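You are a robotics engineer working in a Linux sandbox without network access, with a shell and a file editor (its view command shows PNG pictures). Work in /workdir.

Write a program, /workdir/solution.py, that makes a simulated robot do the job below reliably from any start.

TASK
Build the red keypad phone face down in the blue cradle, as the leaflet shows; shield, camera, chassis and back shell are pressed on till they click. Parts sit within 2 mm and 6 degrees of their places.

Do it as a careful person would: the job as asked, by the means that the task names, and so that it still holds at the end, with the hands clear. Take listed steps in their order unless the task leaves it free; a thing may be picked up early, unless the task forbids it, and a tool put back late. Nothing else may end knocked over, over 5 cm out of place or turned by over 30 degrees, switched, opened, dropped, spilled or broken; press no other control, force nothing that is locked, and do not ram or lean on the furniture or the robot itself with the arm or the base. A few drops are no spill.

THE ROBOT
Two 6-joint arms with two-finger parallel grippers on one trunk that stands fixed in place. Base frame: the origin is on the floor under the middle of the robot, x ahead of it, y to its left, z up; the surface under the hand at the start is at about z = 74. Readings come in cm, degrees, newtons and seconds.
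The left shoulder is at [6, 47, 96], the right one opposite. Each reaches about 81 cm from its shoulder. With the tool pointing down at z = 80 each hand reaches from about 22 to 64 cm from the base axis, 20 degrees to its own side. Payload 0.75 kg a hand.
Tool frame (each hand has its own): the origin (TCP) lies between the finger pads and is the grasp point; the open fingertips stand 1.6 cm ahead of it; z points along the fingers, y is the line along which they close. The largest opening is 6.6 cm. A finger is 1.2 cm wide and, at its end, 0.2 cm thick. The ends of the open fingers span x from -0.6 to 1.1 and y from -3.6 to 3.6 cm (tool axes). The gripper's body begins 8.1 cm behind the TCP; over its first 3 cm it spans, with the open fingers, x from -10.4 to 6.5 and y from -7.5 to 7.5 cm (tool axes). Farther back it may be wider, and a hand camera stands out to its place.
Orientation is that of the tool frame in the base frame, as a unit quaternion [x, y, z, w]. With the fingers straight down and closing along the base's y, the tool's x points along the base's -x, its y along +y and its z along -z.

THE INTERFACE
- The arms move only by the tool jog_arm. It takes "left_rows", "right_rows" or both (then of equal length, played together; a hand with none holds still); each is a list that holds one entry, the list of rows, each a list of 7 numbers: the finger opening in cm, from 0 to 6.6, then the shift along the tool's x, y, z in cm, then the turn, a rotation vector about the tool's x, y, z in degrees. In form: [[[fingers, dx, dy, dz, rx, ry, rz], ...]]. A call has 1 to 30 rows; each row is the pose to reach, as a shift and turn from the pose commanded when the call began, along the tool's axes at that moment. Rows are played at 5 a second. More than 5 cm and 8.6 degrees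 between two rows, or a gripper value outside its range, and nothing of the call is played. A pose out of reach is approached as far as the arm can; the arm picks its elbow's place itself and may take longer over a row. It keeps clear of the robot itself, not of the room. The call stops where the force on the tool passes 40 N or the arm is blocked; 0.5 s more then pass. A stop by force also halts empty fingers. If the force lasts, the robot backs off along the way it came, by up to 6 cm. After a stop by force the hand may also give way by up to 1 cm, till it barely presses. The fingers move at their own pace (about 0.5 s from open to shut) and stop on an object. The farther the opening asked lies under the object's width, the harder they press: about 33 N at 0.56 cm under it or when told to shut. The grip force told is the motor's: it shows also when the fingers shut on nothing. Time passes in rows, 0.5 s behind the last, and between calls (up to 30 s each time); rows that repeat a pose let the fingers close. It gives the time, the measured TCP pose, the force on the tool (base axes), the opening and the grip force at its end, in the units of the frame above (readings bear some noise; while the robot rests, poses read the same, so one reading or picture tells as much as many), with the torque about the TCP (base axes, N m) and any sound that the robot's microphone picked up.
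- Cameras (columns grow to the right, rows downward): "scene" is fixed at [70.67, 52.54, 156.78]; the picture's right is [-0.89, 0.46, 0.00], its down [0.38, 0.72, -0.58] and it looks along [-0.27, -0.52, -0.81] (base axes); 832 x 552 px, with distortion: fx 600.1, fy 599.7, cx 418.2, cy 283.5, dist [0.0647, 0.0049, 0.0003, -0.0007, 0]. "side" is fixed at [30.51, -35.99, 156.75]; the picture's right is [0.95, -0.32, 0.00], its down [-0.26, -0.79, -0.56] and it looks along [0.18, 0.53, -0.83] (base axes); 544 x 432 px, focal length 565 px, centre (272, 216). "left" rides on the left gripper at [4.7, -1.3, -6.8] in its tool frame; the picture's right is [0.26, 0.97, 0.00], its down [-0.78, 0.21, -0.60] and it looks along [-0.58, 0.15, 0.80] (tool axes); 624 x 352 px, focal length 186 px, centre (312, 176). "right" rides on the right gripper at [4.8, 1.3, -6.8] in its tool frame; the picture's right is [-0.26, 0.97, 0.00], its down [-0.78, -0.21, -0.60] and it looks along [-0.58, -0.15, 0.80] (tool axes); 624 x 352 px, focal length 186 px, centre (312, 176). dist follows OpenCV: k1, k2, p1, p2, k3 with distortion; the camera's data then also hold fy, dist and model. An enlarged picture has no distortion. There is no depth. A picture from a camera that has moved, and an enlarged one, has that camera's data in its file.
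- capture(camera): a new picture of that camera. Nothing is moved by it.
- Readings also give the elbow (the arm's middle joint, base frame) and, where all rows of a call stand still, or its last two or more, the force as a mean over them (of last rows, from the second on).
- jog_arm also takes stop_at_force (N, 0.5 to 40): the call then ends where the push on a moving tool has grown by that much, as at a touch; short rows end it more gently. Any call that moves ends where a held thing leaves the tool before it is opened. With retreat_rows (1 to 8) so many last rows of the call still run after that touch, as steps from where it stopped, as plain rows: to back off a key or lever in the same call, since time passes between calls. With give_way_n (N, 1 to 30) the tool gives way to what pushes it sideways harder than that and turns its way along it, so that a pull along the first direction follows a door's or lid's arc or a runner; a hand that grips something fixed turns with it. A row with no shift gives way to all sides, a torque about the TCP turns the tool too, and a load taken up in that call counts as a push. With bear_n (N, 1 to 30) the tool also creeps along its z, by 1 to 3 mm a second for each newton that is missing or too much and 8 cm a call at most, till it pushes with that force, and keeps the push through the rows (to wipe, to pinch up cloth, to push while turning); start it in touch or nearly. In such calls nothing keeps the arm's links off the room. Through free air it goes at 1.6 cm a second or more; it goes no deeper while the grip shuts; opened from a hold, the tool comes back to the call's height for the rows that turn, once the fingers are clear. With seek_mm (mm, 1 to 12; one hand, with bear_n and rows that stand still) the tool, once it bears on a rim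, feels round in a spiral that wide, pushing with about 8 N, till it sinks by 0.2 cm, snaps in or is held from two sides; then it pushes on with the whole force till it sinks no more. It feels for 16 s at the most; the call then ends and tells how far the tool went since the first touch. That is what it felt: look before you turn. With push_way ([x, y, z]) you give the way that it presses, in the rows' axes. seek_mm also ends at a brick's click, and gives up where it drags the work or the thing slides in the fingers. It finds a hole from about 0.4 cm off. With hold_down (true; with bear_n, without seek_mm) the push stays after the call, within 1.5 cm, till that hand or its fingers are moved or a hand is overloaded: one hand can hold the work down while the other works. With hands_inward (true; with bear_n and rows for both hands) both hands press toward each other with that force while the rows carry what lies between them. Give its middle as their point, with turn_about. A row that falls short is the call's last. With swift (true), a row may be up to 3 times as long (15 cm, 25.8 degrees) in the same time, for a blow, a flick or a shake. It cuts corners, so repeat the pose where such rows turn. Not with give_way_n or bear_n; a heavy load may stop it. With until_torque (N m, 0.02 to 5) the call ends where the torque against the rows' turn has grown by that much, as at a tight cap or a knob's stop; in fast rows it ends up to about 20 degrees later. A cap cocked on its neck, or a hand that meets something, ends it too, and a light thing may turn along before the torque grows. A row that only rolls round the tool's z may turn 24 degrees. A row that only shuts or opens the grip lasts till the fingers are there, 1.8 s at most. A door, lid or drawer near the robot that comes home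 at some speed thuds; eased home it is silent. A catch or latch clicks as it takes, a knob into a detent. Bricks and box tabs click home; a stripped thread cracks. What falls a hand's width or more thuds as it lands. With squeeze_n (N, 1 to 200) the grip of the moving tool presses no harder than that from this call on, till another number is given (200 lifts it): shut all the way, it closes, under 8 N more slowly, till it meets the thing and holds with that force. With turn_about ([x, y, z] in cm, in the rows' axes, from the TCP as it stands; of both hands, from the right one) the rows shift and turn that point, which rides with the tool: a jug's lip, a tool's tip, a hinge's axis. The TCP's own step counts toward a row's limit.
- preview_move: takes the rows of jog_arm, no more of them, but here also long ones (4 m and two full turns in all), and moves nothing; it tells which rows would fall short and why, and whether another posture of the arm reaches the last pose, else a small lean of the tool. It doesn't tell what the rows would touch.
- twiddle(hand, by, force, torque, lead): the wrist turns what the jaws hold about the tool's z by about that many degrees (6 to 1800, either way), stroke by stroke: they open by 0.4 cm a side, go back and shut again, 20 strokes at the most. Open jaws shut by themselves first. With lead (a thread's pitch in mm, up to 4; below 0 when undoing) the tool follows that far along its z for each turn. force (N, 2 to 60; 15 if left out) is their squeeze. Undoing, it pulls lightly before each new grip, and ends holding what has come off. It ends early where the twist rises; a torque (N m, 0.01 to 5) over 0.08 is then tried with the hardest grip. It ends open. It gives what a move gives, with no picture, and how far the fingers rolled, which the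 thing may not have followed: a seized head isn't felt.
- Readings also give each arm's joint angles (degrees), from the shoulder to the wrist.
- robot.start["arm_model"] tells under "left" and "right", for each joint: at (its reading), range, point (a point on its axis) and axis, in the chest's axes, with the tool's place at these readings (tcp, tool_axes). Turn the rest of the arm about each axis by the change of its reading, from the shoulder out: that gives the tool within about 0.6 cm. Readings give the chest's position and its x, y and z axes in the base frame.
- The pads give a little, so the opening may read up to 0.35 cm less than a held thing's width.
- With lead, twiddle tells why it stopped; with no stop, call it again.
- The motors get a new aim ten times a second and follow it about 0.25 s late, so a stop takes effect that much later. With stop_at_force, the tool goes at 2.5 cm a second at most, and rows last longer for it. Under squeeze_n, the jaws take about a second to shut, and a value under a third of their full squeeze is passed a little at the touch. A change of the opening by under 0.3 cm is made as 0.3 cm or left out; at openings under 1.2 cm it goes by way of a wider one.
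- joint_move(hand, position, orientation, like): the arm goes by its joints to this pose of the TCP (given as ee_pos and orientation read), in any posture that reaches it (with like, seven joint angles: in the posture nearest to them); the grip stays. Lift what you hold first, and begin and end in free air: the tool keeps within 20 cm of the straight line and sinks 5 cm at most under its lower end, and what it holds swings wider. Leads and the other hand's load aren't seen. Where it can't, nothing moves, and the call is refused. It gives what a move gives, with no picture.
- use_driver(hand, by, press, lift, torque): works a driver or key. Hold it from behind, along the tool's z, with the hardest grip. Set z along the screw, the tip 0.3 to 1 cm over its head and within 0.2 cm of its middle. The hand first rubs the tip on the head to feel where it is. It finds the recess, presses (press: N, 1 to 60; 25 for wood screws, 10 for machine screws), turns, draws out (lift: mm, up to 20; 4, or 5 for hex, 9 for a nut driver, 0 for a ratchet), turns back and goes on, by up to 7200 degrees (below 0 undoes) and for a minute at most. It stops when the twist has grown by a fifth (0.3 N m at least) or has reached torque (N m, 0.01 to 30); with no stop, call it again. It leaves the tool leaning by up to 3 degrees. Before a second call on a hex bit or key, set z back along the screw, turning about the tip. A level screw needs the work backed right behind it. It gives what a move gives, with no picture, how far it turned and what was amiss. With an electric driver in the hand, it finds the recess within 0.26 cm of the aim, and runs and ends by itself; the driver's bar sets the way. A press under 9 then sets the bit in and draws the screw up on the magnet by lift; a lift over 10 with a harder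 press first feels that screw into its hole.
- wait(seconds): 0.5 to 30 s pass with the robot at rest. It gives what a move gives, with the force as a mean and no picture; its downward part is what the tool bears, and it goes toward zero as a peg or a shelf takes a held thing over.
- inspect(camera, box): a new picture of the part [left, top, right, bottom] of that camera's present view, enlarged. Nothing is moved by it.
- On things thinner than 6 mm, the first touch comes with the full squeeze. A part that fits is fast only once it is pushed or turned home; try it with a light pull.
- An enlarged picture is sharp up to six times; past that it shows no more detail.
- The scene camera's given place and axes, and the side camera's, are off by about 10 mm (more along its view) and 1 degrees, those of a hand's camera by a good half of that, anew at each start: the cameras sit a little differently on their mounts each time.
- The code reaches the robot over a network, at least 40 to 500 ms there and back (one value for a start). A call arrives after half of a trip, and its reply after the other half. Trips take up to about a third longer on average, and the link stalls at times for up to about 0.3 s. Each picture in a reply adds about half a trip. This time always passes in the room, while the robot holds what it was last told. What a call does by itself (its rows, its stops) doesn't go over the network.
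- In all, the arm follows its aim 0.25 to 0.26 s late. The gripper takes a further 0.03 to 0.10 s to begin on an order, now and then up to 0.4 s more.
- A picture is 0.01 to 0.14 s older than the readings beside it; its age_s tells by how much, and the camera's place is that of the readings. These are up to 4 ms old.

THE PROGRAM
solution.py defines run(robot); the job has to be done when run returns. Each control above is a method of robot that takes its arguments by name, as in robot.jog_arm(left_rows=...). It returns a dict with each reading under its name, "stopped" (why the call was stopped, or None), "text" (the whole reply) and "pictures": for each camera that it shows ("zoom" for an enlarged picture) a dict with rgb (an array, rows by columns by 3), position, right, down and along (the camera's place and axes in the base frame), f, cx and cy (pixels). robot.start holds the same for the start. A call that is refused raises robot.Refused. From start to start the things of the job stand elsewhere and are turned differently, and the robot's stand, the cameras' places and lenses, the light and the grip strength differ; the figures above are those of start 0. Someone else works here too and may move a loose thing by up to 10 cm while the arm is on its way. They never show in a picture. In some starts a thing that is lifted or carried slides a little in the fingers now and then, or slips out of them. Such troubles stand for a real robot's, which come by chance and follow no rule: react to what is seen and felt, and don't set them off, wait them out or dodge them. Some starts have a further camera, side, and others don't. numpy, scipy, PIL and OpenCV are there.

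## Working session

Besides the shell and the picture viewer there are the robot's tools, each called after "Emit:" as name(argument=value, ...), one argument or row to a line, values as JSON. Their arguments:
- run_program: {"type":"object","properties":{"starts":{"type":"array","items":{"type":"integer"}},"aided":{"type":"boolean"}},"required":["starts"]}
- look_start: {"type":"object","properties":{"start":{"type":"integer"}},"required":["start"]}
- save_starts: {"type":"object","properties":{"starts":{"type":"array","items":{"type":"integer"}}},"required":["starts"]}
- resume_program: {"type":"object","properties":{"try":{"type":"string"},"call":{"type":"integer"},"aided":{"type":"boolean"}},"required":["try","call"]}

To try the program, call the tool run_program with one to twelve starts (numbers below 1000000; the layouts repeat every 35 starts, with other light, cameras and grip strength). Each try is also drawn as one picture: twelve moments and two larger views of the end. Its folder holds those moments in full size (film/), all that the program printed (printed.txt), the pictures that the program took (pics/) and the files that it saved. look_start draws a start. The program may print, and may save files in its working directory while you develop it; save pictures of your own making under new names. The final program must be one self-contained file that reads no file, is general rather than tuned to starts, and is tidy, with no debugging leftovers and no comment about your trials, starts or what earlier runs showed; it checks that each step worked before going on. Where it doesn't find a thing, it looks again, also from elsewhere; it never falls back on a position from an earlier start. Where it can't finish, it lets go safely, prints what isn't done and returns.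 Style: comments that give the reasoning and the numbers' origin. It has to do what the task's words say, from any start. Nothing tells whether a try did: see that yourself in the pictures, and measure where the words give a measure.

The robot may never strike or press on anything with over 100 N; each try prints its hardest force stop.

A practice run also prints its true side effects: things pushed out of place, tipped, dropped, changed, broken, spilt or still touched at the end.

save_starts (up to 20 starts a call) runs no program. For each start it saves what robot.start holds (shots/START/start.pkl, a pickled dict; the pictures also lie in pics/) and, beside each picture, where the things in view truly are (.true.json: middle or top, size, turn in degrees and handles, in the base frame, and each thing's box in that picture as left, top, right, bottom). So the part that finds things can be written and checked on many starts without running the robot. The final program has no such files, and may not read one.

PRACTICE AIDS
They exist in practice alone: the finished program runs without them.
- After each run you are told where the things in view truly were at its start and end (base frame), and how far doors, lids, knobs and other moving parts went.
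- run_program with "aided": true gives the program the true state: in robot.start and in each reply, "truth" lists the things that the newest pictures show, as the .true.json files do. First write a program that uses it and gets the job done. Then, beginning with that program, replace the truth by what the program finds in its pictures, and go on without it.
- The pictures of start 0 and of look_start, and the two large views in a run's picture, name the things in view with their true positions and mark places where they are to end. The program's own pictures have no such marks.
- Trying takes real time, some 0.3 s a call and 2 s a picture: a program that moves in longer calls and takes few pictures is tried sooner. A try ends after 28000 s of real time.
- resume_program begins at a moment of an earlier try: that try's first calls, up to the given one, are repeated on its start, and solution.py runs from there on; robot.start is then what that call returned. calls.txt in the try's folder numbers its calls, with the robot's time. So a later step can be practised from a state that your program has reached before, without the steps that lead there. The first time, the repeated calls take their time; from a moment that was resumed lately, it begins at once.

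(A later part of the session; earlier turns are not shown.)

```bash
cd /workdir && cat src/f_scene.py
```

```text
from e_space import *

# ---------------------------------------------------------------- the scene


def misfit(seen, expected, slack):
    """How badly seen tones fit the expected ones, up to 4 (a different thing). Shade can darken anything."""
    off = seen - expected
    bright = off[..., 0] / np.where(off[..., 0] < 0, slack[..., 0] + 0.15, 0.7 * slack[..., 0])
    # Glare and the camera's tone curve change the strength of a tint more than its hue.
    power = expected[..., 1] ** 2 + expected[..., 2] ** 2
    paler = (off[..., 1] * expected[..., 1] + off[..., 2] * expected[..., 2]) ** 2 / (power + 1.2)
    return np.minimum(0.5 * bright ** 2 + 0.5 * (off[..., 1] ** 2 + off[..., 2] ** 2 - paler) / slack[..., 1] ** 2, 4)


def weigh(offsets, matches, expected, deviation):
    """Blend the candidates of each edge near its expected offset: the offset, and how sure it is."""
    weights = matches * np.exp(-0.5 * ((offsets - expected[:, None]) / np.reshape(deviation, (-1, 1))) ** 2)
    total = weights.sum(1)
    return (weights * offsets).sum(1) / np.maximum(total, 1e-9), total / (total + 0.15)


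def track(views, T, doubt, reaches):
    """Fit a pose that carries the camera to the edges of things that stay put, seeking them within fewer pixels each
    round. views(T) lists the Edges to be expected. Gives the share of them found, the pose and its covariance."""
    start, prior = T, np.linalg.inv(doubt)
    for reach in reaches:
        batches = [(-edges.leverage(T[:3, 3]), *edges.search(reach), edges.weight) for edges in views(T)]
        slopes, offsets, matches, trust = map(np.concatenate, zip(*batches))
        # Where several edges compete, a point would only hold the fit back.
        clear = trust * (matches[:, 0] / (matches.sum(1) + 1e-9)) ** 2
        step = np.zeros(6)
        for width in np.geomspace(0.7 * reach, max(0.9, reach / 5), 8):
            targets, sure = weigh(offsets, matches, slopes @ step, width)
            weighted = slopes.T * (sure * clear / (3 * width ** 2))
            covariance = np.linalg.inv(prior + weighted @ slopes)
            step = covariance @ (weighted @ targets - prior @ difference(T, start))
        T = nudged(T, step)
    return np.sum(sure * trust) / (trust.sum() + 20), T, covariance


def on_bench(points):
    return (points[..., 0] > -24) & (points[..., 0] < 15.5) & (np.abs(points[..., 1]) < 31.5)


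class Backdrop:
    """What a picture should show of the known things, set against what it does show."""

    STEP = 4

    def __init__(self, picture, camera, things, cast):
        self.picture, self.camera = picture, camera
        shape = picture.size[::-1] // self.STEP
        rays = picture.rays(lattice(*map(np.arange, shape))[:, ::-1] * self.STEP + (self.STEP - 1) / 2)
        hits = Hits(things, camera, rays)
        downward = np.maximum(-rays @ camera[2, :3], 1e-3)
        depth = np.minimum(hits.depth, camera[2, 3] / downward)
        self.points, self.expected = carry(camera, rays * depth[:, None]), hits.tones
        # The fingers are bulkier than their model toward their roots.
        fingers = (hits.paint == PAINT_NAMES.index("finger")).reshape(shape).astype(np.uint8)
        roots = cv2.dilate(fingers * (depth.reshape(shape) < 5), np.ones((11, 11), np.uint8))
        self.open = (fingers | roots).ravel() == 0
        self.usable = self.open & on_bench(self.points)
        coarse = tones(cv2.resize(picture.soft, shape[::-1], interpolation=cv2.INTER_AREA)).reshape(-1, 3)
        # Exposure and colour cast are the common offset of all tones. An enlargement shows too little to tell it.
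        self.cast = np.median((coarse - hits.tones)[self.usable], 0) if picture.whole and self.usable.any() else cast
        self.seen = tones(picture.soft) - np.float32(self.cast)
        expected, slack, self.depth, self.valid, self.on_part = (
            np.repeat(np.repeat(layer.reshape(*shape, *layer.shape[1:]), self.STEP, 0), self.STEP, 1).astype(np.float32)
            for layer in (hits.tones, PAINT_SLACK[hits.paint], np.where(self.open, depth, 0), self.usable, hits.thing > 0))
        # The model's edges may lie a few pixels off, so the best of the nearby tones counts.
        moves = [(0, 0), (0, 3), (0, -3), (3, 0), (-3, 0)]
        self.strange = np.min([misfit(self.seen, np.roll(expected, m, (0, 1)), np.roll(slack, m, (0, 1))) for m in moves], 0)
        # Parts bear print and small fittings that their models leave out, so a mismatch on them says less.
        self.layers = np.dstack([self.seen, self.strange * (1 - 0.45 * self.on_part)])

    def _lookup(self, image, pixels):
        pixels = pixels.astype(np.float32)
        return cv2.remap(image, pixels[..., 0], pixels[..., 1], cv2.INTER_LINEAR)

    def spots(self, part):
        """Places where something of the part's colours and size lies that the model doesn't explain, best first."""
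        shares = np.bincount(part.paints, part.areas * (1 + 2 * (part.normals[:, 2] > 0.9)))
        paints = np.flatnonzero(shares > 0.05 * shares.sum())
        fits = np.min([misfit(self.seen, PAINT_TONES[k], PAINT_SLACK[k]) for k in paints], 0)
        gain = np.maximum(self.strange - fits, 0) * self.valid * (1 - 0.7 * self.on_part)
        across = np.sqrt(part.size[0] * part.size[1]) * self.picture.f / np.percentile(self.depth[self.valid > 0], 30)
        response = cv2.GaussianBlur(gain, (0, 0), 0.35 * across) - cv2.GaussianBlur(gain, (0, 0), 0.9 * across)
        peaks = (response == cv2.dilate(response, np.ones((int(across) + 1,) * 2, np.uint8))) & (response > 0.1) & (self.valid > 0)
        rows, columns = np.nonzero(peaks)
        points = carry(self.camera, self.picture.rays(np.c_[columns, rows]) * self.depth[rows, columns, None])
        return points[np.argsort(-response[rows, columns] / (1 + length(points - part.centre()) / 25))]

    def support(self, part, poses):
        """For poses of a part: how much better the picture is explained with it there, per area of the part."""
        views = inverse(self.camera) @ poses
        points = carry(views, part.points)
        normals = part.normals @ np.swapaxes(views[..., :3, :3], -1, -2)
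        pixels = self.picture.pixels(points)
        found = self._lookup(self.layers, pixels)
        shown = self._lookup(self.depth, pixels) > points[..., 2] - 0.4
        expected = shaded(np.broadcast_to(part.paints, shown.shape), poses[..., 2, :3] @ part.normals.T)
        gain = found[..., 3] - misfit(found[..., :3], expected, PAINT_SLACK[part.paints])
        # The share of the picture that each point stands for, scaled to the distance of the first pose.
        areas = part.areas * np.maximum(-np.sum(normals * points, -1), 0) * points[0, :, 2].mean() ** 2 / np.maximum(points[..., 2], 5) ** 3
        return np.sum(gain * areas * shown, -1) / part.area

    def resting(self, part, spot, relief):
        """The likeliest ways for the part to lie near a spot, as (support, pose, whether it lies flat on a face)."""
        def judge(poses, flat):
            poses, margin, ledge = relief.rest(part, poses, 0.03 if flat else 0.1)
            # A part stays only where its middle is over the points that it touches, and leans only on a ledge.
            unlikely = 2 * np.clip(-0.1 - margin, 0, 0.5) + 0.7 * ((ledge < 0.1) & (not flat))
            return self.support(part, np.vstack([anchor[None], poses]))[1:] - unlikely, poses

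        reach, centred = 0.12 * part.size[0] + 0.08, shift(*-part.middle)
        middle = spot + unit(self.camera[:3, 3] - spot) * part.size[2]
        anchor, count = pose(place=middle) @ centred, 400
        leaning = spin(0, DICE.uniform(10, 70, 2 * count) * min(1, 3 / part.size[0])) @ spin(2, DICE.uniform(0, 360, 2 * count))
        kinds = [(np.eye(4), True, 0), (spin(0, 180), True, 0.25 if part.small else 0.6), (leaning, False, 0.15)]
        if part.small:
            kinds.append((spin(0, 90) @ spin(2, 90 * DICE.integers(4, size=count)), True, 0.15))
        found = []
        for attitude, flat, oddness in kinds:
            draws = max(count, np.size(attitude) // 16)
            seeds = pose(place=middle + DICE.normal(0, reach, (draws, 3))) @ spin(2, DICE.uniform(0, 360, draws)) @ attitude @ centred
            if not flat and not part.small:
                # A large part leans only a little, and so looks much like one of the flat poses found so far.
                steps = DICE.normal(0, 1, (2, count, 6)) * [0.4, 0.4, 0, 10, 10, 6]
                seeds = np.vstack([nudged(entry[1], some, carry(entry[1], part.middle)) for entry, some in zip(found, steps)])
            values, seeds = judge(seeds, flat)
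            for _ in range(2):
                seed = seeds[values.argmax()]
                doubt = spread(reach / 2, reach / 2, 0, [0 if flat else min(10, 25 / part.size[0])] * 2, 10)
                about = carry(seed, part.middle)
                step, value = climb(lambda steps: judge(nudged(seed, steps, about), flat)[0], np.zeros(6), doubt, 6, 120)
                found.append((value - oddness, judge(nudged(seed, step[None], about), flat)[1][0], flat))
                values[length(difference(seeds, seed)[:, 3:]) < 60] = -9
        return sorted(found, key=lambda entry: -entry[0])


class Scene:
    """Where the parts are, kept up to date from the hand cameras."""

    # Between two looks a part near the hand may have been nudged; this also lets the nearest view outweigh older ones.
    DRIFT = spread(0.03, 0.03, 0.005, 0.1, 0.1, 0.4)
    LYING = spread(0.1, 0.1, 0.015, 0.3, 0.3, 3)
    LOOSE = spread(0.1, 0.1, 0.1, 5, 5, 5)

    def __init__(self):
        self.bench, self.parts = kit()
        self.shares, self.evidence, self.agreement = {}, {}, 0

    def things(self, *but):
        return [self.bench] + [part for part in self.parts if part.known and part.grip is None and part not in but]

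    def snapshot(self):
        return self.shares, self.evidence, [(part.pose, part.grip, part.spread) for part in self.parts]

    def restore(self, snapshot):
        self.shares, self.evidence, states = snapshot
        for part, state in zip(self.parts, states):
            part.pose, part.grip, part.spread = state

    def backdrop(self, arm, picture, tool, *but):
        riders = [thing for thing in arm.riders(tool) if thing not in but]
        backdrop = Backdrop(picture, tool @ arm.mount, self.things(*but) + riders, arm.cast)
        arm.cast = backdrop.cast
        return backdrop

    def align(self, arm, picture, doubt, tries):
        """The tool's rough pose and its covariance, from the best of fits that start within the doubt about it."""
        things, reach = self.things(), np.sqrt(np.diag(doubt)[:3].max()) * picture.f / 8

        def views(tool):
            return [Edges(picture, tool @ arm.mount, things + arm.riders(tool), range(len(things)))]

        starts = DICE.multivariate_normal(np.zeros(6), 0.6 * doubt, tries) * (np.arange(tries) > 0)[:, None]
        reaches = [pixels for pixels in (30, 22, 15, 10, 6, 3) if pixels < 4 * reach + 7]
        _, tool, covariance = max((track(views, start, doubt, reaches) for start in nudged(arm.tool, starts)), key=lambda fit: fit[0])
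        return tool, 4 * covariance

    def fit(self, arm, pictures, tool, doubt):
        """Fit the tool's pose and the parts' poses to the edges in pictures from one place; the first is a whole view.
        Notes for each thing in view what share of its edges was found, and returns the tool's pose."""
        things = self.things() + arm.riders(tool)
        used = [k for k, thing in enumerate(things) if thing not in arm.fingers]
        free = [thing for thing in things if isinstance(thing, Part)]
        column = {thing: slice(7 * k + 6, 7 * k + 12) for k, thing in enumerate(free)}
        covariance = np.zeros((7 * len(free) + 6,) * 2)
        covariance[:6, :6] = doubt
        for part in free:
            near = length(part.centre() - tool[:3, 3]) < 6 + part.size[0] / 2
            covariance[column[part], column[part]] = part.spread + self.DRIFT * (1 if near else 0.05)
            # Blur and shade change a part's seeming size by some 0.2 mm, which must not be taken for distance.
            covariance[column[part].stop, column[part].stop] = (0.025 / part.size[:2].mean()) ** 2
        prior, gone = np.linalg.inv(covariance), np.zeros(len(covariance))
        # The arm creeps a little between the pictures.
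        creeps = [inverse(arm.tool) @ arm.tool_at(picture.joints) for picture in pictures]
        for count in (1, len(pictures), len(pictures)):
            batches = []
            for picture, creep in zip(pictures[:count], creeps):
                arm.riders(tool @ creep)
                edges = Edges(picture, tool @ creep @ arm.mount, things, used)
                slopes = np.zeros((len(edges.thing), len(prior)))
                slopes[:, :6] = -edges.leverage(tool[:3, 3])
                for part in free:
                    own = edges.thing == things.index(part)
                    slopes[own, column[part]] = edges.leverage(part.pose[:3, 3])[own]
                    slopes[own, column[part].stop] = np.sum(edges.gain[own] * (edges.world[own] - part.centre()), 1)
                    slopes[own, :6] *= part is not arm.held
                deviation = np.clip(np.sqrt(np.sum(slopes @ covariance * slopes, 1)), 1.2, 9)
                offsets, matches = edges.search(int(2.5 * deviation.max(initial=1)))
                batches.append((slopes, offsets, matches, deviation, edges.weight, edges.thing))
            slopes, offsets, matches, deviation, trust, owner = map(np.concatenate, zip(*batches))
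            step = np.zeros(len(prior))
            for narrowing in np.linspace(1, 0, 6):
                width = deviation ** narrowing
                targets, sure = weigh(offsets, matches, slopes @ step, width)
                # Neighbouring points share their errors, so each counts as a third.
                weighted = slopes.T * (sure * trust / (3 * width ** 2))
                covariance = np.linalg.inv(prior + weighted @ slopes)
                step = covariance @ (weighted @ targets - prior @ gone)
            gone += step
            gone[12::7] = 0
            arm.riders(tool)
            for part in free:
                part.pose = nudged(part.pose, step[column[part]])
            if arm.held:
                arm.held.grip = inverse(tool) @ arm.held.pose
            tool = nudged(tool, step[:6])
            posterior, covariance = covariance, 4 * covariance
        arm.riders(tool)
        for part in free:
            part.spread = posterior[column[part], column[part]]
        totals, hits = (np.bincount(owner, weights, len(things)) for weights in (trust, trust * sure))
        self.shares = {thing: hit / total for thing, hit, total in zip(things, hits, totals) if total > 8}
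        self.evidence = dict(zip(things, hits - 0.7 * (totals - hits)))
        still = [thing is not arm.held for thing in things]
        self.agreement = hits @ still / (totals @ still + 10)
        return tool

    def look(self, arm, point=None, across=None):
        """Take the whole view and, if wanted, an enlargement at a point of the scene; update the arm and the parts."""
        pictures = [arm.picture()]
        if point is not None:
            pictures.append(arm.picture(carry(inverse(arm.tool), point), across))
        before, doubt = self.snapshot(), arm.tool_spread()
        # A right fit finds 0.5 to 0.9 of the expected edges. One at the low end stands only after a wider search.
        for wider, tries, enough in ((0, 1 + int(5 * np.sqrt(doubt[0, 0])), 0.55), (1, 20, 0.45)):
            tool = self.fit(arm, pictures, *self.align(arm, pictures[0], doubt + wider * spread(np.ones(3), np.full(3, 2)), tries))
            if self.agreement > enough:
                arm.learn(tool)
                return pictures
            self.restore(before)
        return None

    def refind(self, arm, part, pictures):
        """Search close by for a part that has settled, or slid in the fingers, farther than its edges can be followed.
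        The result stands only if clearly more of the part's edges are found with it."""
        tool, before, share, evidence = arm.tool, self.snapshot(), self.shares.get(part, 0), self.evidence[part]
        backdrop, about = self.backdrop(arm, pictures[-1], tool, part), part.centre()
        doubt = np.r_[np.full(3, 0.2), np.full(3, min(12, 25 / part.size[0]))]
        if part is arm.held:
            about, doubt = carry(tool, TIP), np.array([0.25, 0.02, 0.25, 1, 12, 1])
        axes = np.kron(np.eye(2), tool[:3, :3] if part is arm.held else np.eye(3))

        def merit(steps):
            poses = np.vstack([part.pose[None], nudged(part.pose, steps @ axes.T, about)])
            return backdrop.support(part, poses)[1:] - 0.03 * length(steps / doubt) ** 2

        part.pose = nudged(part.pose, axes @ climb(merit, np.zeros(6), spread(doubt), 9)[0], about)
        if part is arm.held:
            part.grip = inverse(tool) @ part.pose
        part.spread = self.LOOSE / 2
        self.fit(arm, pictures, tool, arm.tool_spread())
        if self.shares.get(part, 0) < share + 0.08 or self.evidence[part] < evidence:
            self.restore(before)

    def settle(self, arm, part, pictures):
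        """Try whether a part near its place lies level at the height of that place. The dark gaps round a small part
        can make it seem larger, and so nearer and askew; the plain reading stands unless the pictures speak against it."""
        before, share, goal = self.snapshot(), self.shares.get(part, 0), part.goal()
        eye, seen = carry(inverse(goal) @ arm.tool, arm.mount[:3, 3]), inverse(goal) @ part.pose
        top = carry(seen, part.high * UP)
        top = eye + (top - eye) * (part.high[2] - eye[2]) / (top[2] - eye[2])
        part.pose, part.spread = goal @ shift(top[0], top[1], 0) @ spin(2, heading(seen)), self.LYING
        self.fit(arm, pictures, arm.tool, arm.tool_spread())
        if self.shares.get(part, 0) < max(share - 0.08, 0.45):
            self.restore(before)

    def orient(self, arm, part, pictures, like):
        """Once a part's outline is placed, its small marks tell its ends and its faces apart. If they don't,
        it is taken to be turned as in another pose, or else upright."""
        turns = spin(2, [0, 90, 180, 270])
        turns = np.vstack([turns, spin(0, 180) @ turns]) if part.small else turns
        ways = part.pose @ pose(place=part.middle) @ turns @ pose(place=-part.middle)
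        merits = self.backdrop(arm, pictures[-1], arm.tool, part).support(part, ways)
        best = np.argmax(merits + 0.025 * np.sum(ways[:, :3, :3] * like[:3, :3], (1, 2)) + 0.03 * ways[:, 2, 2])
        part.pose = part.twin(ways[best], like)
        if best:
            part.spread = part.spread + self.LYING
            self.fit(arm, pictures, arm.tool, arm.tool_spread())

    def review(self, arm, part, pictures, like=None):
        """Weigh the readings of a lying part that its edges alone leave open."""
        self.orient(arm, part, pictures, part.pose if like is None else like)
        if length(part.pose[:3, 3] - part.goal()[:3, 3]) < 0.6 and tilt(part.pose) < 30:
            self.settle(arm, part, pictures)

    def find(self, arm, part, whole):
        """Search a whole view for a part that is not where it was thought to be, and check each candidate closely."""
        before, part.known = part.pose, False
        relief = Relief(self.things(), -0.05)
        for spot in self.backdrop(arm, whole, arm.tool_at(whole.joints)).spots(part)[:3]:
            close = arm.picture(carry(inverse(arm.tool), spot), 2 + 1.3 * part.size[0])
            backdrop = self.backdrop(arm, close, arm.tool)
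            value, found, flat = backdrop.resting(part, spot, relief)[0]
            if value > 0.3 and not part.small:
                # The spot may have been anywhere on a large part.
                again = backdrop.resting(part, carry(found, part.middle), relief)[0]
                value, found, flat = max((value, found, flat), again, key=lambda entry: entry[0])
            if value > 0.8:
                part.pose, part.known = found, True
                for _ in range(2):
                    part.spread = self.LYING if flat else self.LOOSE
                    self.fit(arm, [whole, close], arm.tool, arm.tool_spread())
                self.review(arm, part, [whole, close], before)
                if self.shares.get(part, 0) > 0.5:
                    return True
                part.pose, part.known = before, False
        return False


def calibrate_mount(arm):
    """Find how the camera sits on the gripper, from pictures of the fingers at three openings."""
    shots = []
    for opening in (1.5, 4.0, OPEN):
        arm.grip(opening, 1)
        shots += [(arm.gap, picture) for picture in (arm.picture(), arm.picture(TIP, 2 + opening / 2))]
    stated, doubt = arm.read_mount, spread(np.full(3, 0.7), np.full(3, 0.5))

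    def views(some):
        def edges(mount):
            for arm.gap, picture in some:
                yield Edges(picture, mount, arm.riders(np.eye(4)), [0, 1], 4)
        return edges

    # The camera is off most along its view, so the fit starts from several places on that line.
    rough = max((track(views(shots[::2]), stated @ shift(0, 0, along), doubt, (24, 10, 4)) for along in (0, -0.8, 0.8, -1.8, 1.8)),
                key=lambda fit: fit[0])[1]
    share, arm.mount, _ = track(views(shots), rough, doubt, (8, 3))
    return share
```

```bash
cd /workdir && cat src/g_plan.py; cat src/dev.py; cat mk.py
```

```text
from f_scene import *

# ---------------------------------------------------------------- planning
# Each choice gets a cost: about 1 for a mild drawback, infinite where it can't be done.

DOWN = spin(1, 180)  # the tool pointing down and closing along y
SPARE = 0.36  # the least opening beyond a part's width: the gripper makes no change under 0.3 cm
TIP_CORNERS = np.array([[-0.19, 0, 1.6], [0.82, 0, 1.6]])
TURN = 40  # the cost of each quarter turn that a part lacks to be upright, as each takes one more handling


def above(T, height):
    return shift(0, 0, height) @ T


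def leaning(way, pitch):
    """The tool with its closing line level, turned to a heading and with its tips swung that way."""
    return spin(2, way) @ spin(1, -np.asarray(pitch)) @ DOWN


def grip_width(part, grasps):
    return np.ptp(grasps[..., :3, 1] @ (part.hull if part.small else part.body.corners).T, axis=-1)


def is_square(part, grasps):
    """Whether the fingers close on two opposite sides of the part."""
    line = np.abs(grasps[..., :3, 1])
    return (line[..., 2] < 0.12) & ((line[..., :2].min(-1) < 0.12) | (part.period == 0))


def grasps_for(part, at, rough=False):
    """Tool poses in the part's frame that pinch it as it lies at a pose, and how poor each hold is. A proper hold is
    square to two of its sides. A rough one closes in any level direction, to get the part out of a corner."""
    pad = lattice(np.arange(-0.4, 1, 0.06), [0], np.arange(0.03, 0.6, 0.06))
    pad = pad[(pad[:, 0] > -0.19 - 0.36 * pad[:, 2]) & (pad[:, 0] < 0.82 + 0.2 * pad[:, 2])] * [1, 1, -1] + [0, 0, 1.6]
    ways = spin(2, np.arange(0, 360, 90 if part.period and not rough else 20))
    grasps, costs = [np.zeros((0, 4, 4))], [np.zeros(0)]
    for way in pose(at[:3, :3].T) @ ways if rough else ways:
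        corners, up = carry(inverse(way), part.hull if rough else part.body.corners), (at @ way)[2, :3]
        if np.ptp(corners[:, 1]) > OPEN - 0.8 or abs(up[1]) > 0.65:
            continue
        # The flat stretch of the side that a finger meets, and its outline as seen along the closing line, with up up.
        side = corners if rough else corners[corners[:, 1] > corners[:, 1].max() - 0.05]
        level = spin(1, np.degrees(np.arctan2(up[0], up[2])))
        outline = carry(inverse(level), side)
        low, high = outline.min(0), outline.max(0)
        half = max((high[0] - low[0]) / 2 - 0.3, 0.15)
        deepest = high[2] - carry(inverse(level), corners)[:, 2].min()
        bites = [bite for bite in (0.17, 0.22, 0.28, 0.35, 0.45, 0.6, 0.8, 1.1) if bite < deepest + 0.05]
        pitch, bite, along = lattice(np.arange(-44, 53, 4), bites, np.linspace(-half, half, 2 * int(half / 0.9) + 3)).T
        tools = leaning(0, pitch)
        tools[:, 2, 3] = high[2] - bite - carry(tools, TIP_CORNERS)[..., 2].min(1)
        pads = carry(tools, pad)
        low_enough = pads[..., 2] < high[2]
        tools[:, 0, 3] = (low[0] + high[0]) / 2 + along - np.sum(pads[..., 0] * low_enough, 1) / low_enough.sum(1)
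        middle = (corners.min(0) + corners.max(0)) / 2
        tools = shift(0, middle[1], 0) @ level @ tools
        pads = carry(tools, pad)[..., ::2]
        touch = np.all((pads > side.min(0)[::2]) & (pads < side.max(0)[::2]), -1)
        area = touch.sum(1) * 0.06 ** 2
        lever = np.sum((pads[..., 0] - middle[0]) * touch, 1) / np.maximum(touch.sum(1), 1)
        aside = touch @ (pad[:, 0] - TIP[0]) / np.maximum(touch.sum(1), 1)
        cost = 1.5 * np.log(0.2 / np.clip(area, 1e-3, 0.2)) + (lever / min(4, part.size[0] / 1.5)) ** 2
        cost += np.minimum((aside / 0.17) ** 2, 3 + np.abs(aside) / 0.17) + (up[1] / 0.3) ** 2
        grasps.append((way @ tools)[area > 0.03])
        costs.append(cost[area > 0.03])
    return np.concatenate(grasps), np.concatenate(costs)


def some_of(costs, count):
    """Indices of a varied choice among the possible ones, cheap ones more often."""
    order = np.argsort(costs + 1.5 * DICE.gumbel(size=len(costs)))[:count]
    return order[np.isfinite(costs[order])]


class Planner:
    """Weighs the ways to handle one part among the things that lie around it."""

    def __init__(self, scene, part):
        self.scene, self.part = scene, part
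        things = scene.things(part)
        self.tight, self.roomy, self.wide = (Relief(things, margin) for margin in (0.05, 0.25, 1.2))
        self.bare, self.graze, self.sequels = Relief([scene.bench]), -0.03, {}

    def posture(self, arm, tools, least=1.2):
        """Cost of the arm's posture and of the camera's slant; the gripper's body must be clear."""
        room = np.minimum(arm.room(tools), arm.room(above(tools, 3)))
        slant = angle(tools[..., :3, :3] @ (TIP - arm.mount[:3, 3]), -UP)
        costs = np.where((room > least) & (tilt(tools) > 126), (np.maximum(10 - room, 0) / 6) ** 2
                         + (slant / 50) ** 2 + ((180 - tilt(tools)) / 60) ** 2, np.inf)
        able = np.isfinite(costs)
        if able.any():
            clear = -self.wide.depth(tools[able], BODY_POINTS)
            costs[able] += np.where(clear > 0.3, (np.maximum(1.8 - clear, 0) / 1.2) ** 2, np.inf)
        return costs

    def overlap(self, relief, tools, widths, spare=SPARE):
        """How much too low the fingers are for closing or opening at these poses."""
        depths, widths = np.zeros(len(tools)), np.round(widths, 1)
        for width in np.unique(widths):
            depths[widths == width] = relief.depth(tools[widths == width], finger_points(width, width + spare))
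        return depths

    def handling(self, arm, places, grasps, fall, least=1.2):
        """Cost of picking the part up at poses or, where it may be let fall by so many cm, of putting it down there."""
        tools = places @ grasps
        costs = self.posture(arm, tools, least)
        able = np.isfinite(costs)
        tools, widths = tools[able], np.broadcast_to(grip_width(self.part, grasps), able.shape)[able]
        low = self.overlap(self.tight, tools, widths)
        if fall:
            costs[able] += np.where(low < fall, (np.maximum(low + 0.03, 0) / (0.36 * fall)) ** 2, np.inf)
        else:
            cramped = self.overlap(self.roomy, tools, widths) > 0
            costs[able] += np.where(low < self.graze, cramped + (np.clip(low + 0.1, 0, 0.3) / 0.08) ** 2, np.inf)
        return costs

    def seating(self, arm, grasps, least=1.2):
        """For each grasp: the cost of setting the part in its place, and the best way to offer it.
        The fingers may stop on a pocket's wall, as long as the part has reached the wall's sloping rim by then."""
        offers, costs = self.part.offers()
        costs = costs[:, None] + self.handling(arm, self.part.goal() @ offers[:, None], grasps, 0.25, least)
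        return np.where(is_square(self.part, grasps), costs.min(0), np.inf), offers[costs.argmin(0)]

    def spots(self, count):
        """Free places on the mats and the empty stands where the part would lie flat and firmly."""
        part, tries = self.part, 1500
        places = shift(DICE.uniform(-9, 11, tries), DICE.uniform(7, 26, tries) * DICE.choice(SIDES, tries), 0)
        places = places @ spin(2, DICE.uniform(-180, 180, tries))
        places, margin, _ = map(np.concatenate, zip(*(self.bare.rest(part, some, 0.03) for some in np.split(places, 10))))
        places = places[(margin > 0.2 * part.size[:2].min()) & (np.abs(places[:, 2, 3] - (MAT + STAND) / 2) < 0.36)]
        if part.small:
            # A small part may topple as it is let go, so the ground must be level all round.
            around = self.bare.at(carry(places, np.c_[circle(0, 0, 1.2 + part.size[0]), np.zeros(20)]))
            places = places[np.ptp(around, axis=1) < 0.01]
        return places[(self.wide if part.small else self.roomy).depth(places, part.hull * 1.05) < 0.03][:count]

    def turnings(self, grasps):
        """For each of some leans of the hand and each grasp: how the part would be held over level ground,
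        the quarter turns that it would still lack to be upright once let go, and the cost."""
        part, pitches = self.part, np.arange(-44, 53, 2)[:, None]
        attitudes = leaning(0, pitches) @ pose(np.swapaxes(grasps[:, :3, :3], 1, 2))
        up, slope = attitudes[..., 2, :3], tilt(attitudes)
        # It stays on its side while its middle is over that side; 7 degrees are kept in hand for the jolt.
        across = np.ptp(unit(up * [1, 1, 0] + [1e-6, 0, 0]) @ part.hull.T, axis=-1)
        reach = np.degrees(np.arctan(np.ptp(part.solids[0].corners[:, 2]) / across))
        lacking = sum(0.5 + 0.5 * np.tanh((slope + 7 - limit) / 6) for limit in (90 - reach, 90 + reach))
        askew = np.abs(slope - 90 * np.round(lacking))
        tips = np.einsum("pgi,gki->pgk", up, carry(grasps, TIP_CORNERS)).min(-1)
        fall = np.maximum((up @ part.hull.T).min(-1) - tips, 0)
        costs = TURN * lacking + (askew * max(1.5, part.size[0]) / 30) ** 2 + (fall / 0.3) ** 2 + ((pitches - 4) / 37) ** 6
        return attitudes, np.round(lacking), costs

    def grounded(self, attitudes):
        """The part in these attitudes, with its middle over the origin and its lowest point on the ground."""
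        middles, lowest = carry(attitudes, self.part.middle), carry(attitudes, self.part.hull)[..., 2].min(-1)
        return shift(-middles[..., 0], -middles[..., 1], -lowest) @ attitudes

    def onward(self, arms, places):
        """The least cost of the next handling, if the part rests at these poses with one and the same face up."""
        face = tuple(np.round(places[0, 2, :3], 1) + 0)
        if face not in self.sequels:
            grasps, holds = grasps_for(self.part, places[0])
            if face[2] < 0.9 and len(grasps):
                holds = holds + self.turnings(grasps)[2].min(0)
            self.sequels[face] = []
            for arm in arms:
                few = some_of(holds, 6000 // len(self.part.offers()[0]))
                costs = holds[few] + (self.seating(arm, grasps[few])[0] if face[2] > 0.9 else 0)
                chosen = some_of(costs, 60)
                self.sequels[face].append((arm, grasps[few][chosen], costs[chosen]))
        costs = [np.min(costs + self.handling(arm, places[:, None], grasps, 0), 1, initial=np.inf)
                 for arm, grasps, costs in self.sequels[face]]
        return np.minimum(np.min(costs, 0), TURN * (1.75 - face[2]))

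    def detour(self, arms, choices):
        """The best way to lay the part down for a fresh hold, for a part that is askew or out of one arm's reach.
        choices holds (arm, grasps, costs); the answer is (cost, arm, grasp, place)."""
        options = [(arm, grasps, costs, *self.turnings(grasps)) for arm, grasps, costs in choices]
        best = (np.inf, None, None, None)
        for attempt in range(6):
            spots = self.spots(80)
            for arm, grasps, costs, attitudes, lacking, turning in options * (len(spots) > 0):
                # Later rounds also try cheaper turns, which may be the only ones that the arm can make.
                lean, hold = np.unravel_index(some_of((costs + turning).ravel() / 3 ** (attempt // 2), 70), turning.shape)
                held = attitudes[lean, hold]
                places = spots[:, None] @ self.grounded(spin(2, -heading(held)) @ held)
                totals = costs[hold] + turning[lean, hold] + self.handling(arm, places, grasps[hold], 0.7)
                chosen, totals = totals.argmin(1), totals.min(1)
                places, turns = places[np.arange(len(spots)), chosen], lacking[lean, hold][chosen, None]
                # The face that will come to lie on top, and the pose once the part has tipped there.
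                faces = np.where(turns == 1, unit(places[:, 2, :3] * [1, 1, 0]), (1 - turns) * UP)
                normals = np.einsum("nij,nj->ni", places[:, :3, :3], faces)
                tipped = pose(turn(unit(np.cross(normals, UP)) * angle(normals, UP)[:, None]) @ places[:, :3, :3])
                rests = pose(place=spots[:, :3, 3]) @ self.grounded(tipped)
                hopeful = totals < min(best[0], totals.min() + 12)
                for face in np.unique(np.round(faces[hopeful], 1), axis=0):
                    alike = np.flatnonzero(hopeful & (length(faces - face) < 0.1))
                    sums = totals[alike] + self.onward(arms, rests[alike])
                    if sums.min() < best[0]:
                        k = alike[sums.argmin()]
                        best = (sums.min(), arm, grasps[hold[chosen[k]]], places[k])
            if attempt and best[0] < min((costs + turning).min() for _, _, costs, _, _, turning in options) + 20:
                break
        return best

    def first_hold(self, arms, tried, bearable):
        """The arm and the grasp with which to pick the part up. tried holds the tool poses of earlier attempts;
        a direct way to the part's place is taken if its cost is bearable. For a part that lies hemmed in,
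        rough holds are weighed as well, and at last those where a finger grazes something."""
        part, offers, easiest = self.part, [], np.inf
        for rough, self.graze in ((False, -0.03), (True, -0.03), (False, 0.3), (True, 0.3)):
            grasps, holds = grasps_for(part, part.pose, rough)
            for tool in tried:
                off = difference(part.pose @ grasps, tool)
                holds = holds + 4 * np.exp(-length(off[:, :3]) - length(off[:, 3:]) / 20)
            choices = []
            for arm in arms:
                costs = holds + 10 * rough + self.handling(arm, part.pose, grasps, 0)
                able = some_of(costs, 3000)
                if len(able):
                    choices.append((arm, grasps[able], costs[able]))
                    easiest = min(easiest, costs.min())
                if len(able) and not rough:
                    few = some_of(costs, 6000 // len(part.offers()[0]))
                    totals = costs[few] + self.seating(arm, grasps[few])[0]
                    offers.append((totals.min(), arm, grasps[few][totals.argmin()]))
            if choices and not any(offer[0] < bearable for offer in offers):
                offers.append(self.detour(arms, choices)[:3])
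            offers = [offer for offer in offers if np.isfinite(offer[0])]
            if offers and easiest < 14:
                break
        if not offers:
            raise Trouble(f"no hand can take hold of the {part.name} where it lies")
        return min(offers, key=lambda offer: offer[0])[1:]

    def push(self, arms, point):
        """The arm and the tool pose for pressing on a point with the lowest edge of the shut fingertips."""
        way, pitch = lattice(np.arange(0, 360, 10), np.arange(-40, 41, 4)).T
        edges = TIP_CORNERS.mean(0) + np.clip(pitch / 8, -1, 1)[:, None] * np.diff(TIP_CORNERS, axis=0) / 2
        tools = pose(place=point) @ leaning(way, pitch) @ pose(place=-edges)
        cramped = self.roomy.depth(tools, finger_points(0)) > -0.1
        costs = np.array([self.posture(arm, tools) + (pitch / 20) ** 2 + 5 * cramped for arm in arms])
        which, best = np.unravel_index(costs.argmin(), costs.shape)
        if not np.isfinite(costs[which, best]):
            raise Trouble(f"no hand can press on the {self.part.name}")
        return arms[which], tools[best], edges[best]

    def viewpoint(self, arm, point, distance, whim):
        """A tool pose from which a point shows clear of the fingers, nearly from above; and its cost."""
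        aim = carry(arm.mount, distance * unit([0, -0.35, 1]))
        tools = pose(place=point) @ leaning(*lattice(np.arange(0, 360, 15), np.arange(-40, 41, 10)).T) @ pose(place=-aim)
        slant = angle(tools[:, :3, :3] @ (aim - arm.mount[:3, 3]), -UP)
        clear = self.wide.depth(tools, np.vstack([BODY_POINTS, finger_points(OPEN)[::5]])) < -3
        costs = ((slant - 18) / 15) ** 2 + length(arm.joints_for(tools) - arm.joints) / 100 + whim * DICE.random(len(tools))
        costs = np.where(clear & (arm.room(tools) > 5), costs, np.inf)
        return costs.min(), tools[costs.argmin()]
# dev wrapper: logging, overlays, snapshots, resume
import os
os.environ['OPENBLAS_NUM_THREADS']='1'; os.environ['OMP_NUM_THREADS']='1'
import sys,time,pickle,traceback,functools,json,glob,re
import h_job,f_scene,d_arm,g_plan
from h_job import *
cv2.setNumThreads(1)
np.set_printoptions(precision=2,suppress=True,linewidth=220)
NAMES={'front housing':'housing','display module':'display','rubber keypad':'keypad','earpiece capsule':'earpiece','blue microphone':'microphone','green main board':'board','processor shield':'shield','camera module':'camera','brass buzzer motor':'buzzer','grey chassis':'chassis','round loudspeaker':'loudspeaker','white torch lamp':'lamp','yellow battery':'battery','red back shell':'shell'}
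class G: f=None; calls=0; t=0; n=0; B=None; depth=0; truth={}; stops=[]
def log(*a):
    if G.f: print(f'[{G.calls} {G.t:.0f}]'+' '*G.depth,*a,file=G.f,flush=True)
def fmt(T): return f'({T[0,3]:.2f} {T[1,3]:.2f} {T[2,3]:.2f} h{heading(T):.1f} t{tilt(T):.1f})'
class Proxy:
    def __init__(s,r): s._r=r; s.start=r.start; s.Refused=r.Refused
    def __getattr__(s,n):
        f=getattr(s._r,n)
        def g(**k):
            r=G.reply=f(**k); G.calls+=1; G.t=r.get('t',G.t)
            if r.get('stopped'): log('STOPPED',r['stopped']); G.stops.append(G.calls)
            extra=[l for l in r['text'].split('\n') if not re.match(r'(t:|left_|right_|chest|left joints|right joints|truth)',l)] if n not in('capture','inspect') else []
            extra=[l for l in extra if not l.startswith('stop')]
            if extra: log('TEXT',' | '.join(extra)[:400])
            for t in r.get('truth') or []:
                if isinstance(t,dict) and t.get('name') in NAMES: G.truth[NAMES[t['name']]]=t
            return r
        return g
def state(B):
    return dict(parts=[(p.pose,p.grip,p.spread,p.known) for p in B.scene.parts],active=B.active and B.active.hand,
        fitted=[p.name for p in B.fitted],misc=(B.taken_from,B.hold_seen),
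        arms=[{**{k:v for k,v in vars(a).items() if k not in('robot','fingers','held','reply','whole')},'held':a.held and a.held.name} for a in B.arms])
def restore(B,st):
    P={p.name:p for p in B.scene.parts}
    for p,s in zip(B.scene.parts,st['parts']): p.pose,p.grip,p.spread,p.known=s
    for a,s in zip(B.arms,st['arms']): vars(a).update({k:v for k,v in s.items() if k!='band'}); a.held=P.get(s['held'])
    B.active=next((a for a in B.arms if a.hand==st['active']),None); B.fitted=[P[n] for n in st['fitted']]; B.taken_from,B.hold_seen=st.get('misc',(None,False))
def overlay(S,arm,pic,tool):
    tool=tool@inverse(arm.tool)@arm.tool_at(pic.joints); things=S.things()+arm.riders(tool)
    E=Edges(pic,tool@arm.mount,things,range(len(things)),spacing=5); im=(255*(pic.rgb[...,::-1]/255.)**0.7).astype(np.uint8).copy()
    if len(E.thing):
        off,m=E.search(3); w=weigh(off,m,np.zeros(len(m)),1.2)[1]
        for p,x in zip(E.pixel,w): cv2.circle(im,tuple(int(16*v) for v in p),12,(0,255,0) if x>.5 else (255,0,255),-1,cv2.LINE_AA,4)
    return im
def pack(p):
    return dict(png=cv2.imencode('.jpg',p.rgb,[cv2.IMWRITE_JPEG_QUALITY,98,cv2.IMWRITE_JPEG_SAMPLING_FACTOR,cv2.IMWRITE_JPEG_SAMPLING_FACTOR_444])[1],f=p.f,centre=p.centre,read_pose=p.read_pose,joints=p.joints)
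def unpack(d):
    T=d['read_pose']; p=Picture(dict(rgb=cv2.imdecode(d['png'],1),f=d['f'],cx=d['centre'][0]+.5,cy=d['centre'][1]+.5,right=T[:3,0],down=T[:3,1],along=T[:3,2],position=T[:3,3]),d['f']<200); p.joints=d['joints']; return p
def wrap(cls,name,before=None,after=None,indent=True):
    f=getattr(cls,name)
    @functools.wraps(f)
    def g(*a,**k):
        c=before(*a,**k) if before else None; G.depth+=indent
        try: r=f(*a,**k)
        finally: G.depth-=indent
        if after: after(c,r,*a,**k)
        return r
    setattr(cls,name,g)
def install():
    def fit_b(S,arm,pics,tool,doubt,*a): return state(G.B),arm.held and arm.held.grip
    def fit_a(c,r,S,arm,pics,tool,doubt,*a):
        if sys._getframe(2).f_code.co_name=='refind' and S.shares.get(sys._getframe(2).f_locals['part'],0)<sys._getframe(2).f_locals['share']+0.08: return
        G.n+=1; near=[p for p in S.parts if p in S.shares and length(p.centre()-r[:3,3])<7]
        log(f'fit#{G.n} {arm.hand[0]} agr{S.agreement:.2f} inn',difference(r,arm.tool),' '.join(f'{p.name[:5]}{S.shares[p]:.2f}' for p in near),*(('grip',difference(arm.held.grip,c[1])) if arm.held else ()))
        im=np.hstack([overlay(S,arm,p,r) for p in pics]); arm.riders(r)
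        cv2.imwrite(f'look/{G.n:03}.jpg',cv2.putText(im,str(G.n),(4,16),0,.55,(0,255,255)),[cv2.IMWRITE_JPEG_QUALITY,88])
        pickle.dump(dict(state=c[0],hand=arm.hand,pics=[pack(p) for p in pics],tool=tool,doubt=doubt,out=r),open(f'look/{G.n:03}.pkl','wb'))
    wrap(Scene,'fit',fit_b,fit_a)
    def rest_a(c,r,bd,part,spot,relief):
        log('resting',part.name,spot,' '.join(f'{v:.2f}{fmt(T)}' for v,T,_ in r[:3]))
        G.n+=1; pickle.dump(dict(state=state(G.B),hand=G.B.active.hand,pics=[pack(bd.picture)],part=part.name,spot=spot),open(f'look/{G.n:03}r.pkl','wb'))
    wrap(Backdrop,'resting',None,rest_a)
    wrap(Scene,'find',None,lambda c,r,S,arm,p,w,*a: log('find',p.name,r,fmt(p.pose)))
    wrap(Scene,'refind',lambda S,a,p,*x: p.pose,lambda c,r,S,a,p,*x: log('refind',p.name,difference(p.pose,c)) if c is not p.pose else None)
    wrap(Scene,'settle',lambda S,a,p,*x: (p.pose,S.shares.get(p,0)),lambda c,r,S,a,p,*x: log('settle',p.name,'was',difference(c[0],p.twin(p.goal(),c[0])),f'{c[1]:.2f}','kept' if c[0] is p.pose else f'now {S.shares.get(p,0):.2f}'))
    wrap(h_job,'calibrate_mount',None,lambda c,r,arm: log('mount',round(r,2),difference(arm.mount,arm.read_mount)))
    wrap(Builder,'hunt',lambda B,p,*x: log('hunt',p.name))
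    def pick_b(B,arm,p,g):
        pickle.dump(state(B),open(f'state_{G.calls}.pkl','wb')); t=p.pose@g; log('PICK',p.name,fmt(p.pose),arm.hand,f'lean{180-tilt(t):.0f} camlow{t[2,0]<0} room{float(arm.room(t)):.1f} tip',carry(g,TIP),f'z{carry(g,TIP_CORNERS)[:,2].min():.2f} w{grip_width(p,g):.2f}')
    wrap(Builder,'pick',pick_b,lambda c,r,B,arm,p,g: log('picked',bool(arm.held),p.known,'gap',arm.gap,*(('vs plan',difference(inverse(p.grip),g)) if arm.held else ())))
    def put_b(B,arm,place,precise):
        p=arm.held; log('PUT',p.name,fmt(place()),precise,f'room{float(arm.room(place()@inverse(p.grip))):.1f}'); return p
    def put_a(p,r,B,arm,place,precise): log('put done' if not arm.held else 'put REPLAN',precise,p.known,fmt(p.pose),'off',difference(p.pose,p.twin(p.goal() if precise else place(),p.pose)))
    wrap(Builder,'put',put_b,put_a)
    wrap(Builder,'check',None,lambda c,r,B,arm,p,*x: r or log('CHECK FAILED',p.name,B.scene.shares.get(p)))
    wrap(Scene,'look',None,lambda c,r,S,*x: r or log('LOOK FAILED'),False)
    wrap(Scene,'orient',lambda S,a,p,*x: p.pose,lambda c,r,S,a,p,*x: log('ORIENT',p.name,fmt(c),'->',fmt(p.pose)) if length(difference(p.twin(p.pose,c),c)[3:])>30 else None)
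    wrap(Builder,'confirm',lambda B,ps: log('confirm'),lambda c,r,B,ps: log('confirmed',*[f'{p.name}:{p.known}{difference(p.pose,p.twin(p.goal(),p.pose))[:3]}' for p in ps]))
    f0=Builder.land
    def land(*a): r=f0(*a); log('land' if r else 'land CAUGHT',carry(a[0].tool,TIP)-carry(a[1],TIP)); return r
    Builder.land=staticmethod(land)
    wrap(Builder,'press',lambda B,p: (pickle.dump(state(B),open(f'state_{G.calls}.pkl','wb')),log('PRESS',p.name)),lambda c,r,B,p: log('pressed',[a.snaps for a in B.arms],'off',difference(p.pose,p.twin(p.goal(),p.pose))))
    wrap(Arm,'edge',lambda a,pt,goal,*x,**k: goal-carry(a.tool,pt),lambda c,r,a,pt,goal,*x,**k: log('edge want',c,'miss',carry(a.tool,pt)-goal,'F',G.reply[a.hand+'_ft_force']))
    wrap(Arm,'straight',None,lambda c,r,a,T,*x,**k: log('straight miss',difference(a.tool,T),'band',a.band_offset))
    wrap(Arm,'grip',lambda a,*x,**k: carry(a.tool,TIP),lambda c,r,a,o,*x,**k: log('grip',round(float(o),2),'gap',a.gap,'force',G.reply[a.hand+'_grasp_force'],'moved',carry(a.tool,TIP)-c))
    def jog_a(c,r,a,cmds,**k):
        if sys._getframe(2).f_code.co_name=='bear_down': log('bear tip',carry(a.tool,TIP),'F',G.reply[a.hand+'_ft_force'])
        pickle.dump(dict(call=G.calls,hand=a.hand,t=G.t,before=c[0],cmd0=a.linkage.backward(c[1]),band=c[2],cmds=a.linkage.backward(cmds),after=a.joints,ok=r,opt=k,why=sys._getframe(2).f_code.co_name,F=G.reply[a.hand+'_ft_force'],held=a.held and a.held.name),G.moves); G.moves.flush()
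    G.moves=open('moves.pkl','wb'); wrap(Arm,'jog',lambda a,*x,**k:(a.joints,a.command,a.band_offset.copy()),jog_a,False)
    def part_b(B,p):
        log('=====',p.name); pickle.dump(state(B),open(f'state_{G.calls}.pkl','wb'))
    wrap(Builder,'fit',part_b)
    wrap(Builder,'survey',None,lambda c,r,B: compare(B))
def main(robot,script,resume=None):
    os.makedirs('look',exist_ok=True); G.f=open('log.txt','w'); install(); t0=time.time()
    P=Proxy(robot)
    if resume: P.start=pickle.load(open(os.path.dirname(resume)+'/start.pkl','rb'))
    pickle.dump(dict(P.start),open('start.pkl','wb'))
    B=G.B=Builder(P)
    if resume:
        restore(B,pickle.load(open(resume,'rb'))); G.calls=int(re.findall(r'state_(\d+)',resume)[0])
    try: script(B)
    except Exception: print(''.join(traceback.format_exc().splitlines(True)[-5:])[-500:]); log(traceback.format_exc())
    pickle.dump(state(B),open(f'state_{G.calls}.pkl','wb'))
    print(f'calls {G.calls} t {G.t:.0f} real {time.time()-t0:.0f} cpu {time.process_time():.0f} stops {G.stops} fitted {len(B.fitted)}')
def layout_truth(s):
    T={}
    for f in glob.glob(f'/workdir/shots/{s%35}/pics/*.true.json'):
        for t in json.load(open(f))['things']:
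            if t['name'] in NAMES: T[NAMES[t['name']]]=t
    h=T['housing']['centre']; o=np.array([min((46.5,51.5),key=lambda v:abs(v+6.5-h[0])),min((12,7,2,-3),key=lambda v:abs(v+10-h[1])),74])
    return T,o
def compare(B):
    T,o=layout_truth(int(re.findall(r'start(\d+)',os.getcwd())[0])); bad=[]
    for p in B.scene.parts:
        if p.name not in T: continue
        t=T[p.name]; d=p.centre()-(np.array(t['centre'])-o); dy=wrapped(heading(p.pose)-t['yaw']-90,p.period) if p.period else 0
        line=f"{p.name} {p.known} d{d} yaw{dy:.0f} tilt{tilt(p.pose):.0f}/{t['tilt']}"; log(line)
        if not p.known or length(d)>.2 or abs(tilt(p.pose)-t['tilt'])>4 or abs(dy)>3: bad.append(line)
    print('survey:',bad or 'ok')
# usage: mk.py  -> dev stub, whole job;  mk.py FIRST LAST [state.pkl]  -> dev stub that fits parts FIRST..LAST-1
import sys,os
if len(sys.argv)==1:
    body='''    try: B.build()
    except dev.Trouble as t: print('TROUBLE',t); dev.log('TROUBLE',t)
    B.insist(B.finish)'''; r=None
else:
    a,b=sys.argv[1:3]; r=os.path.abspath(sys.argv[3]) if len(sys.argv)>3 else None
    body=f'''    if {r is None}: B.survey()
    for p in B.scene.parts[{a}:{b}]: B.fit(p)'''
open('/workdir/solution.py','w').write(f'''import sys; sys.path.insert(0,'/workdir/src')
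import dev
def script(B):
{body}
def run(robot): dev.main(robot,script,{r!r})
''')
```

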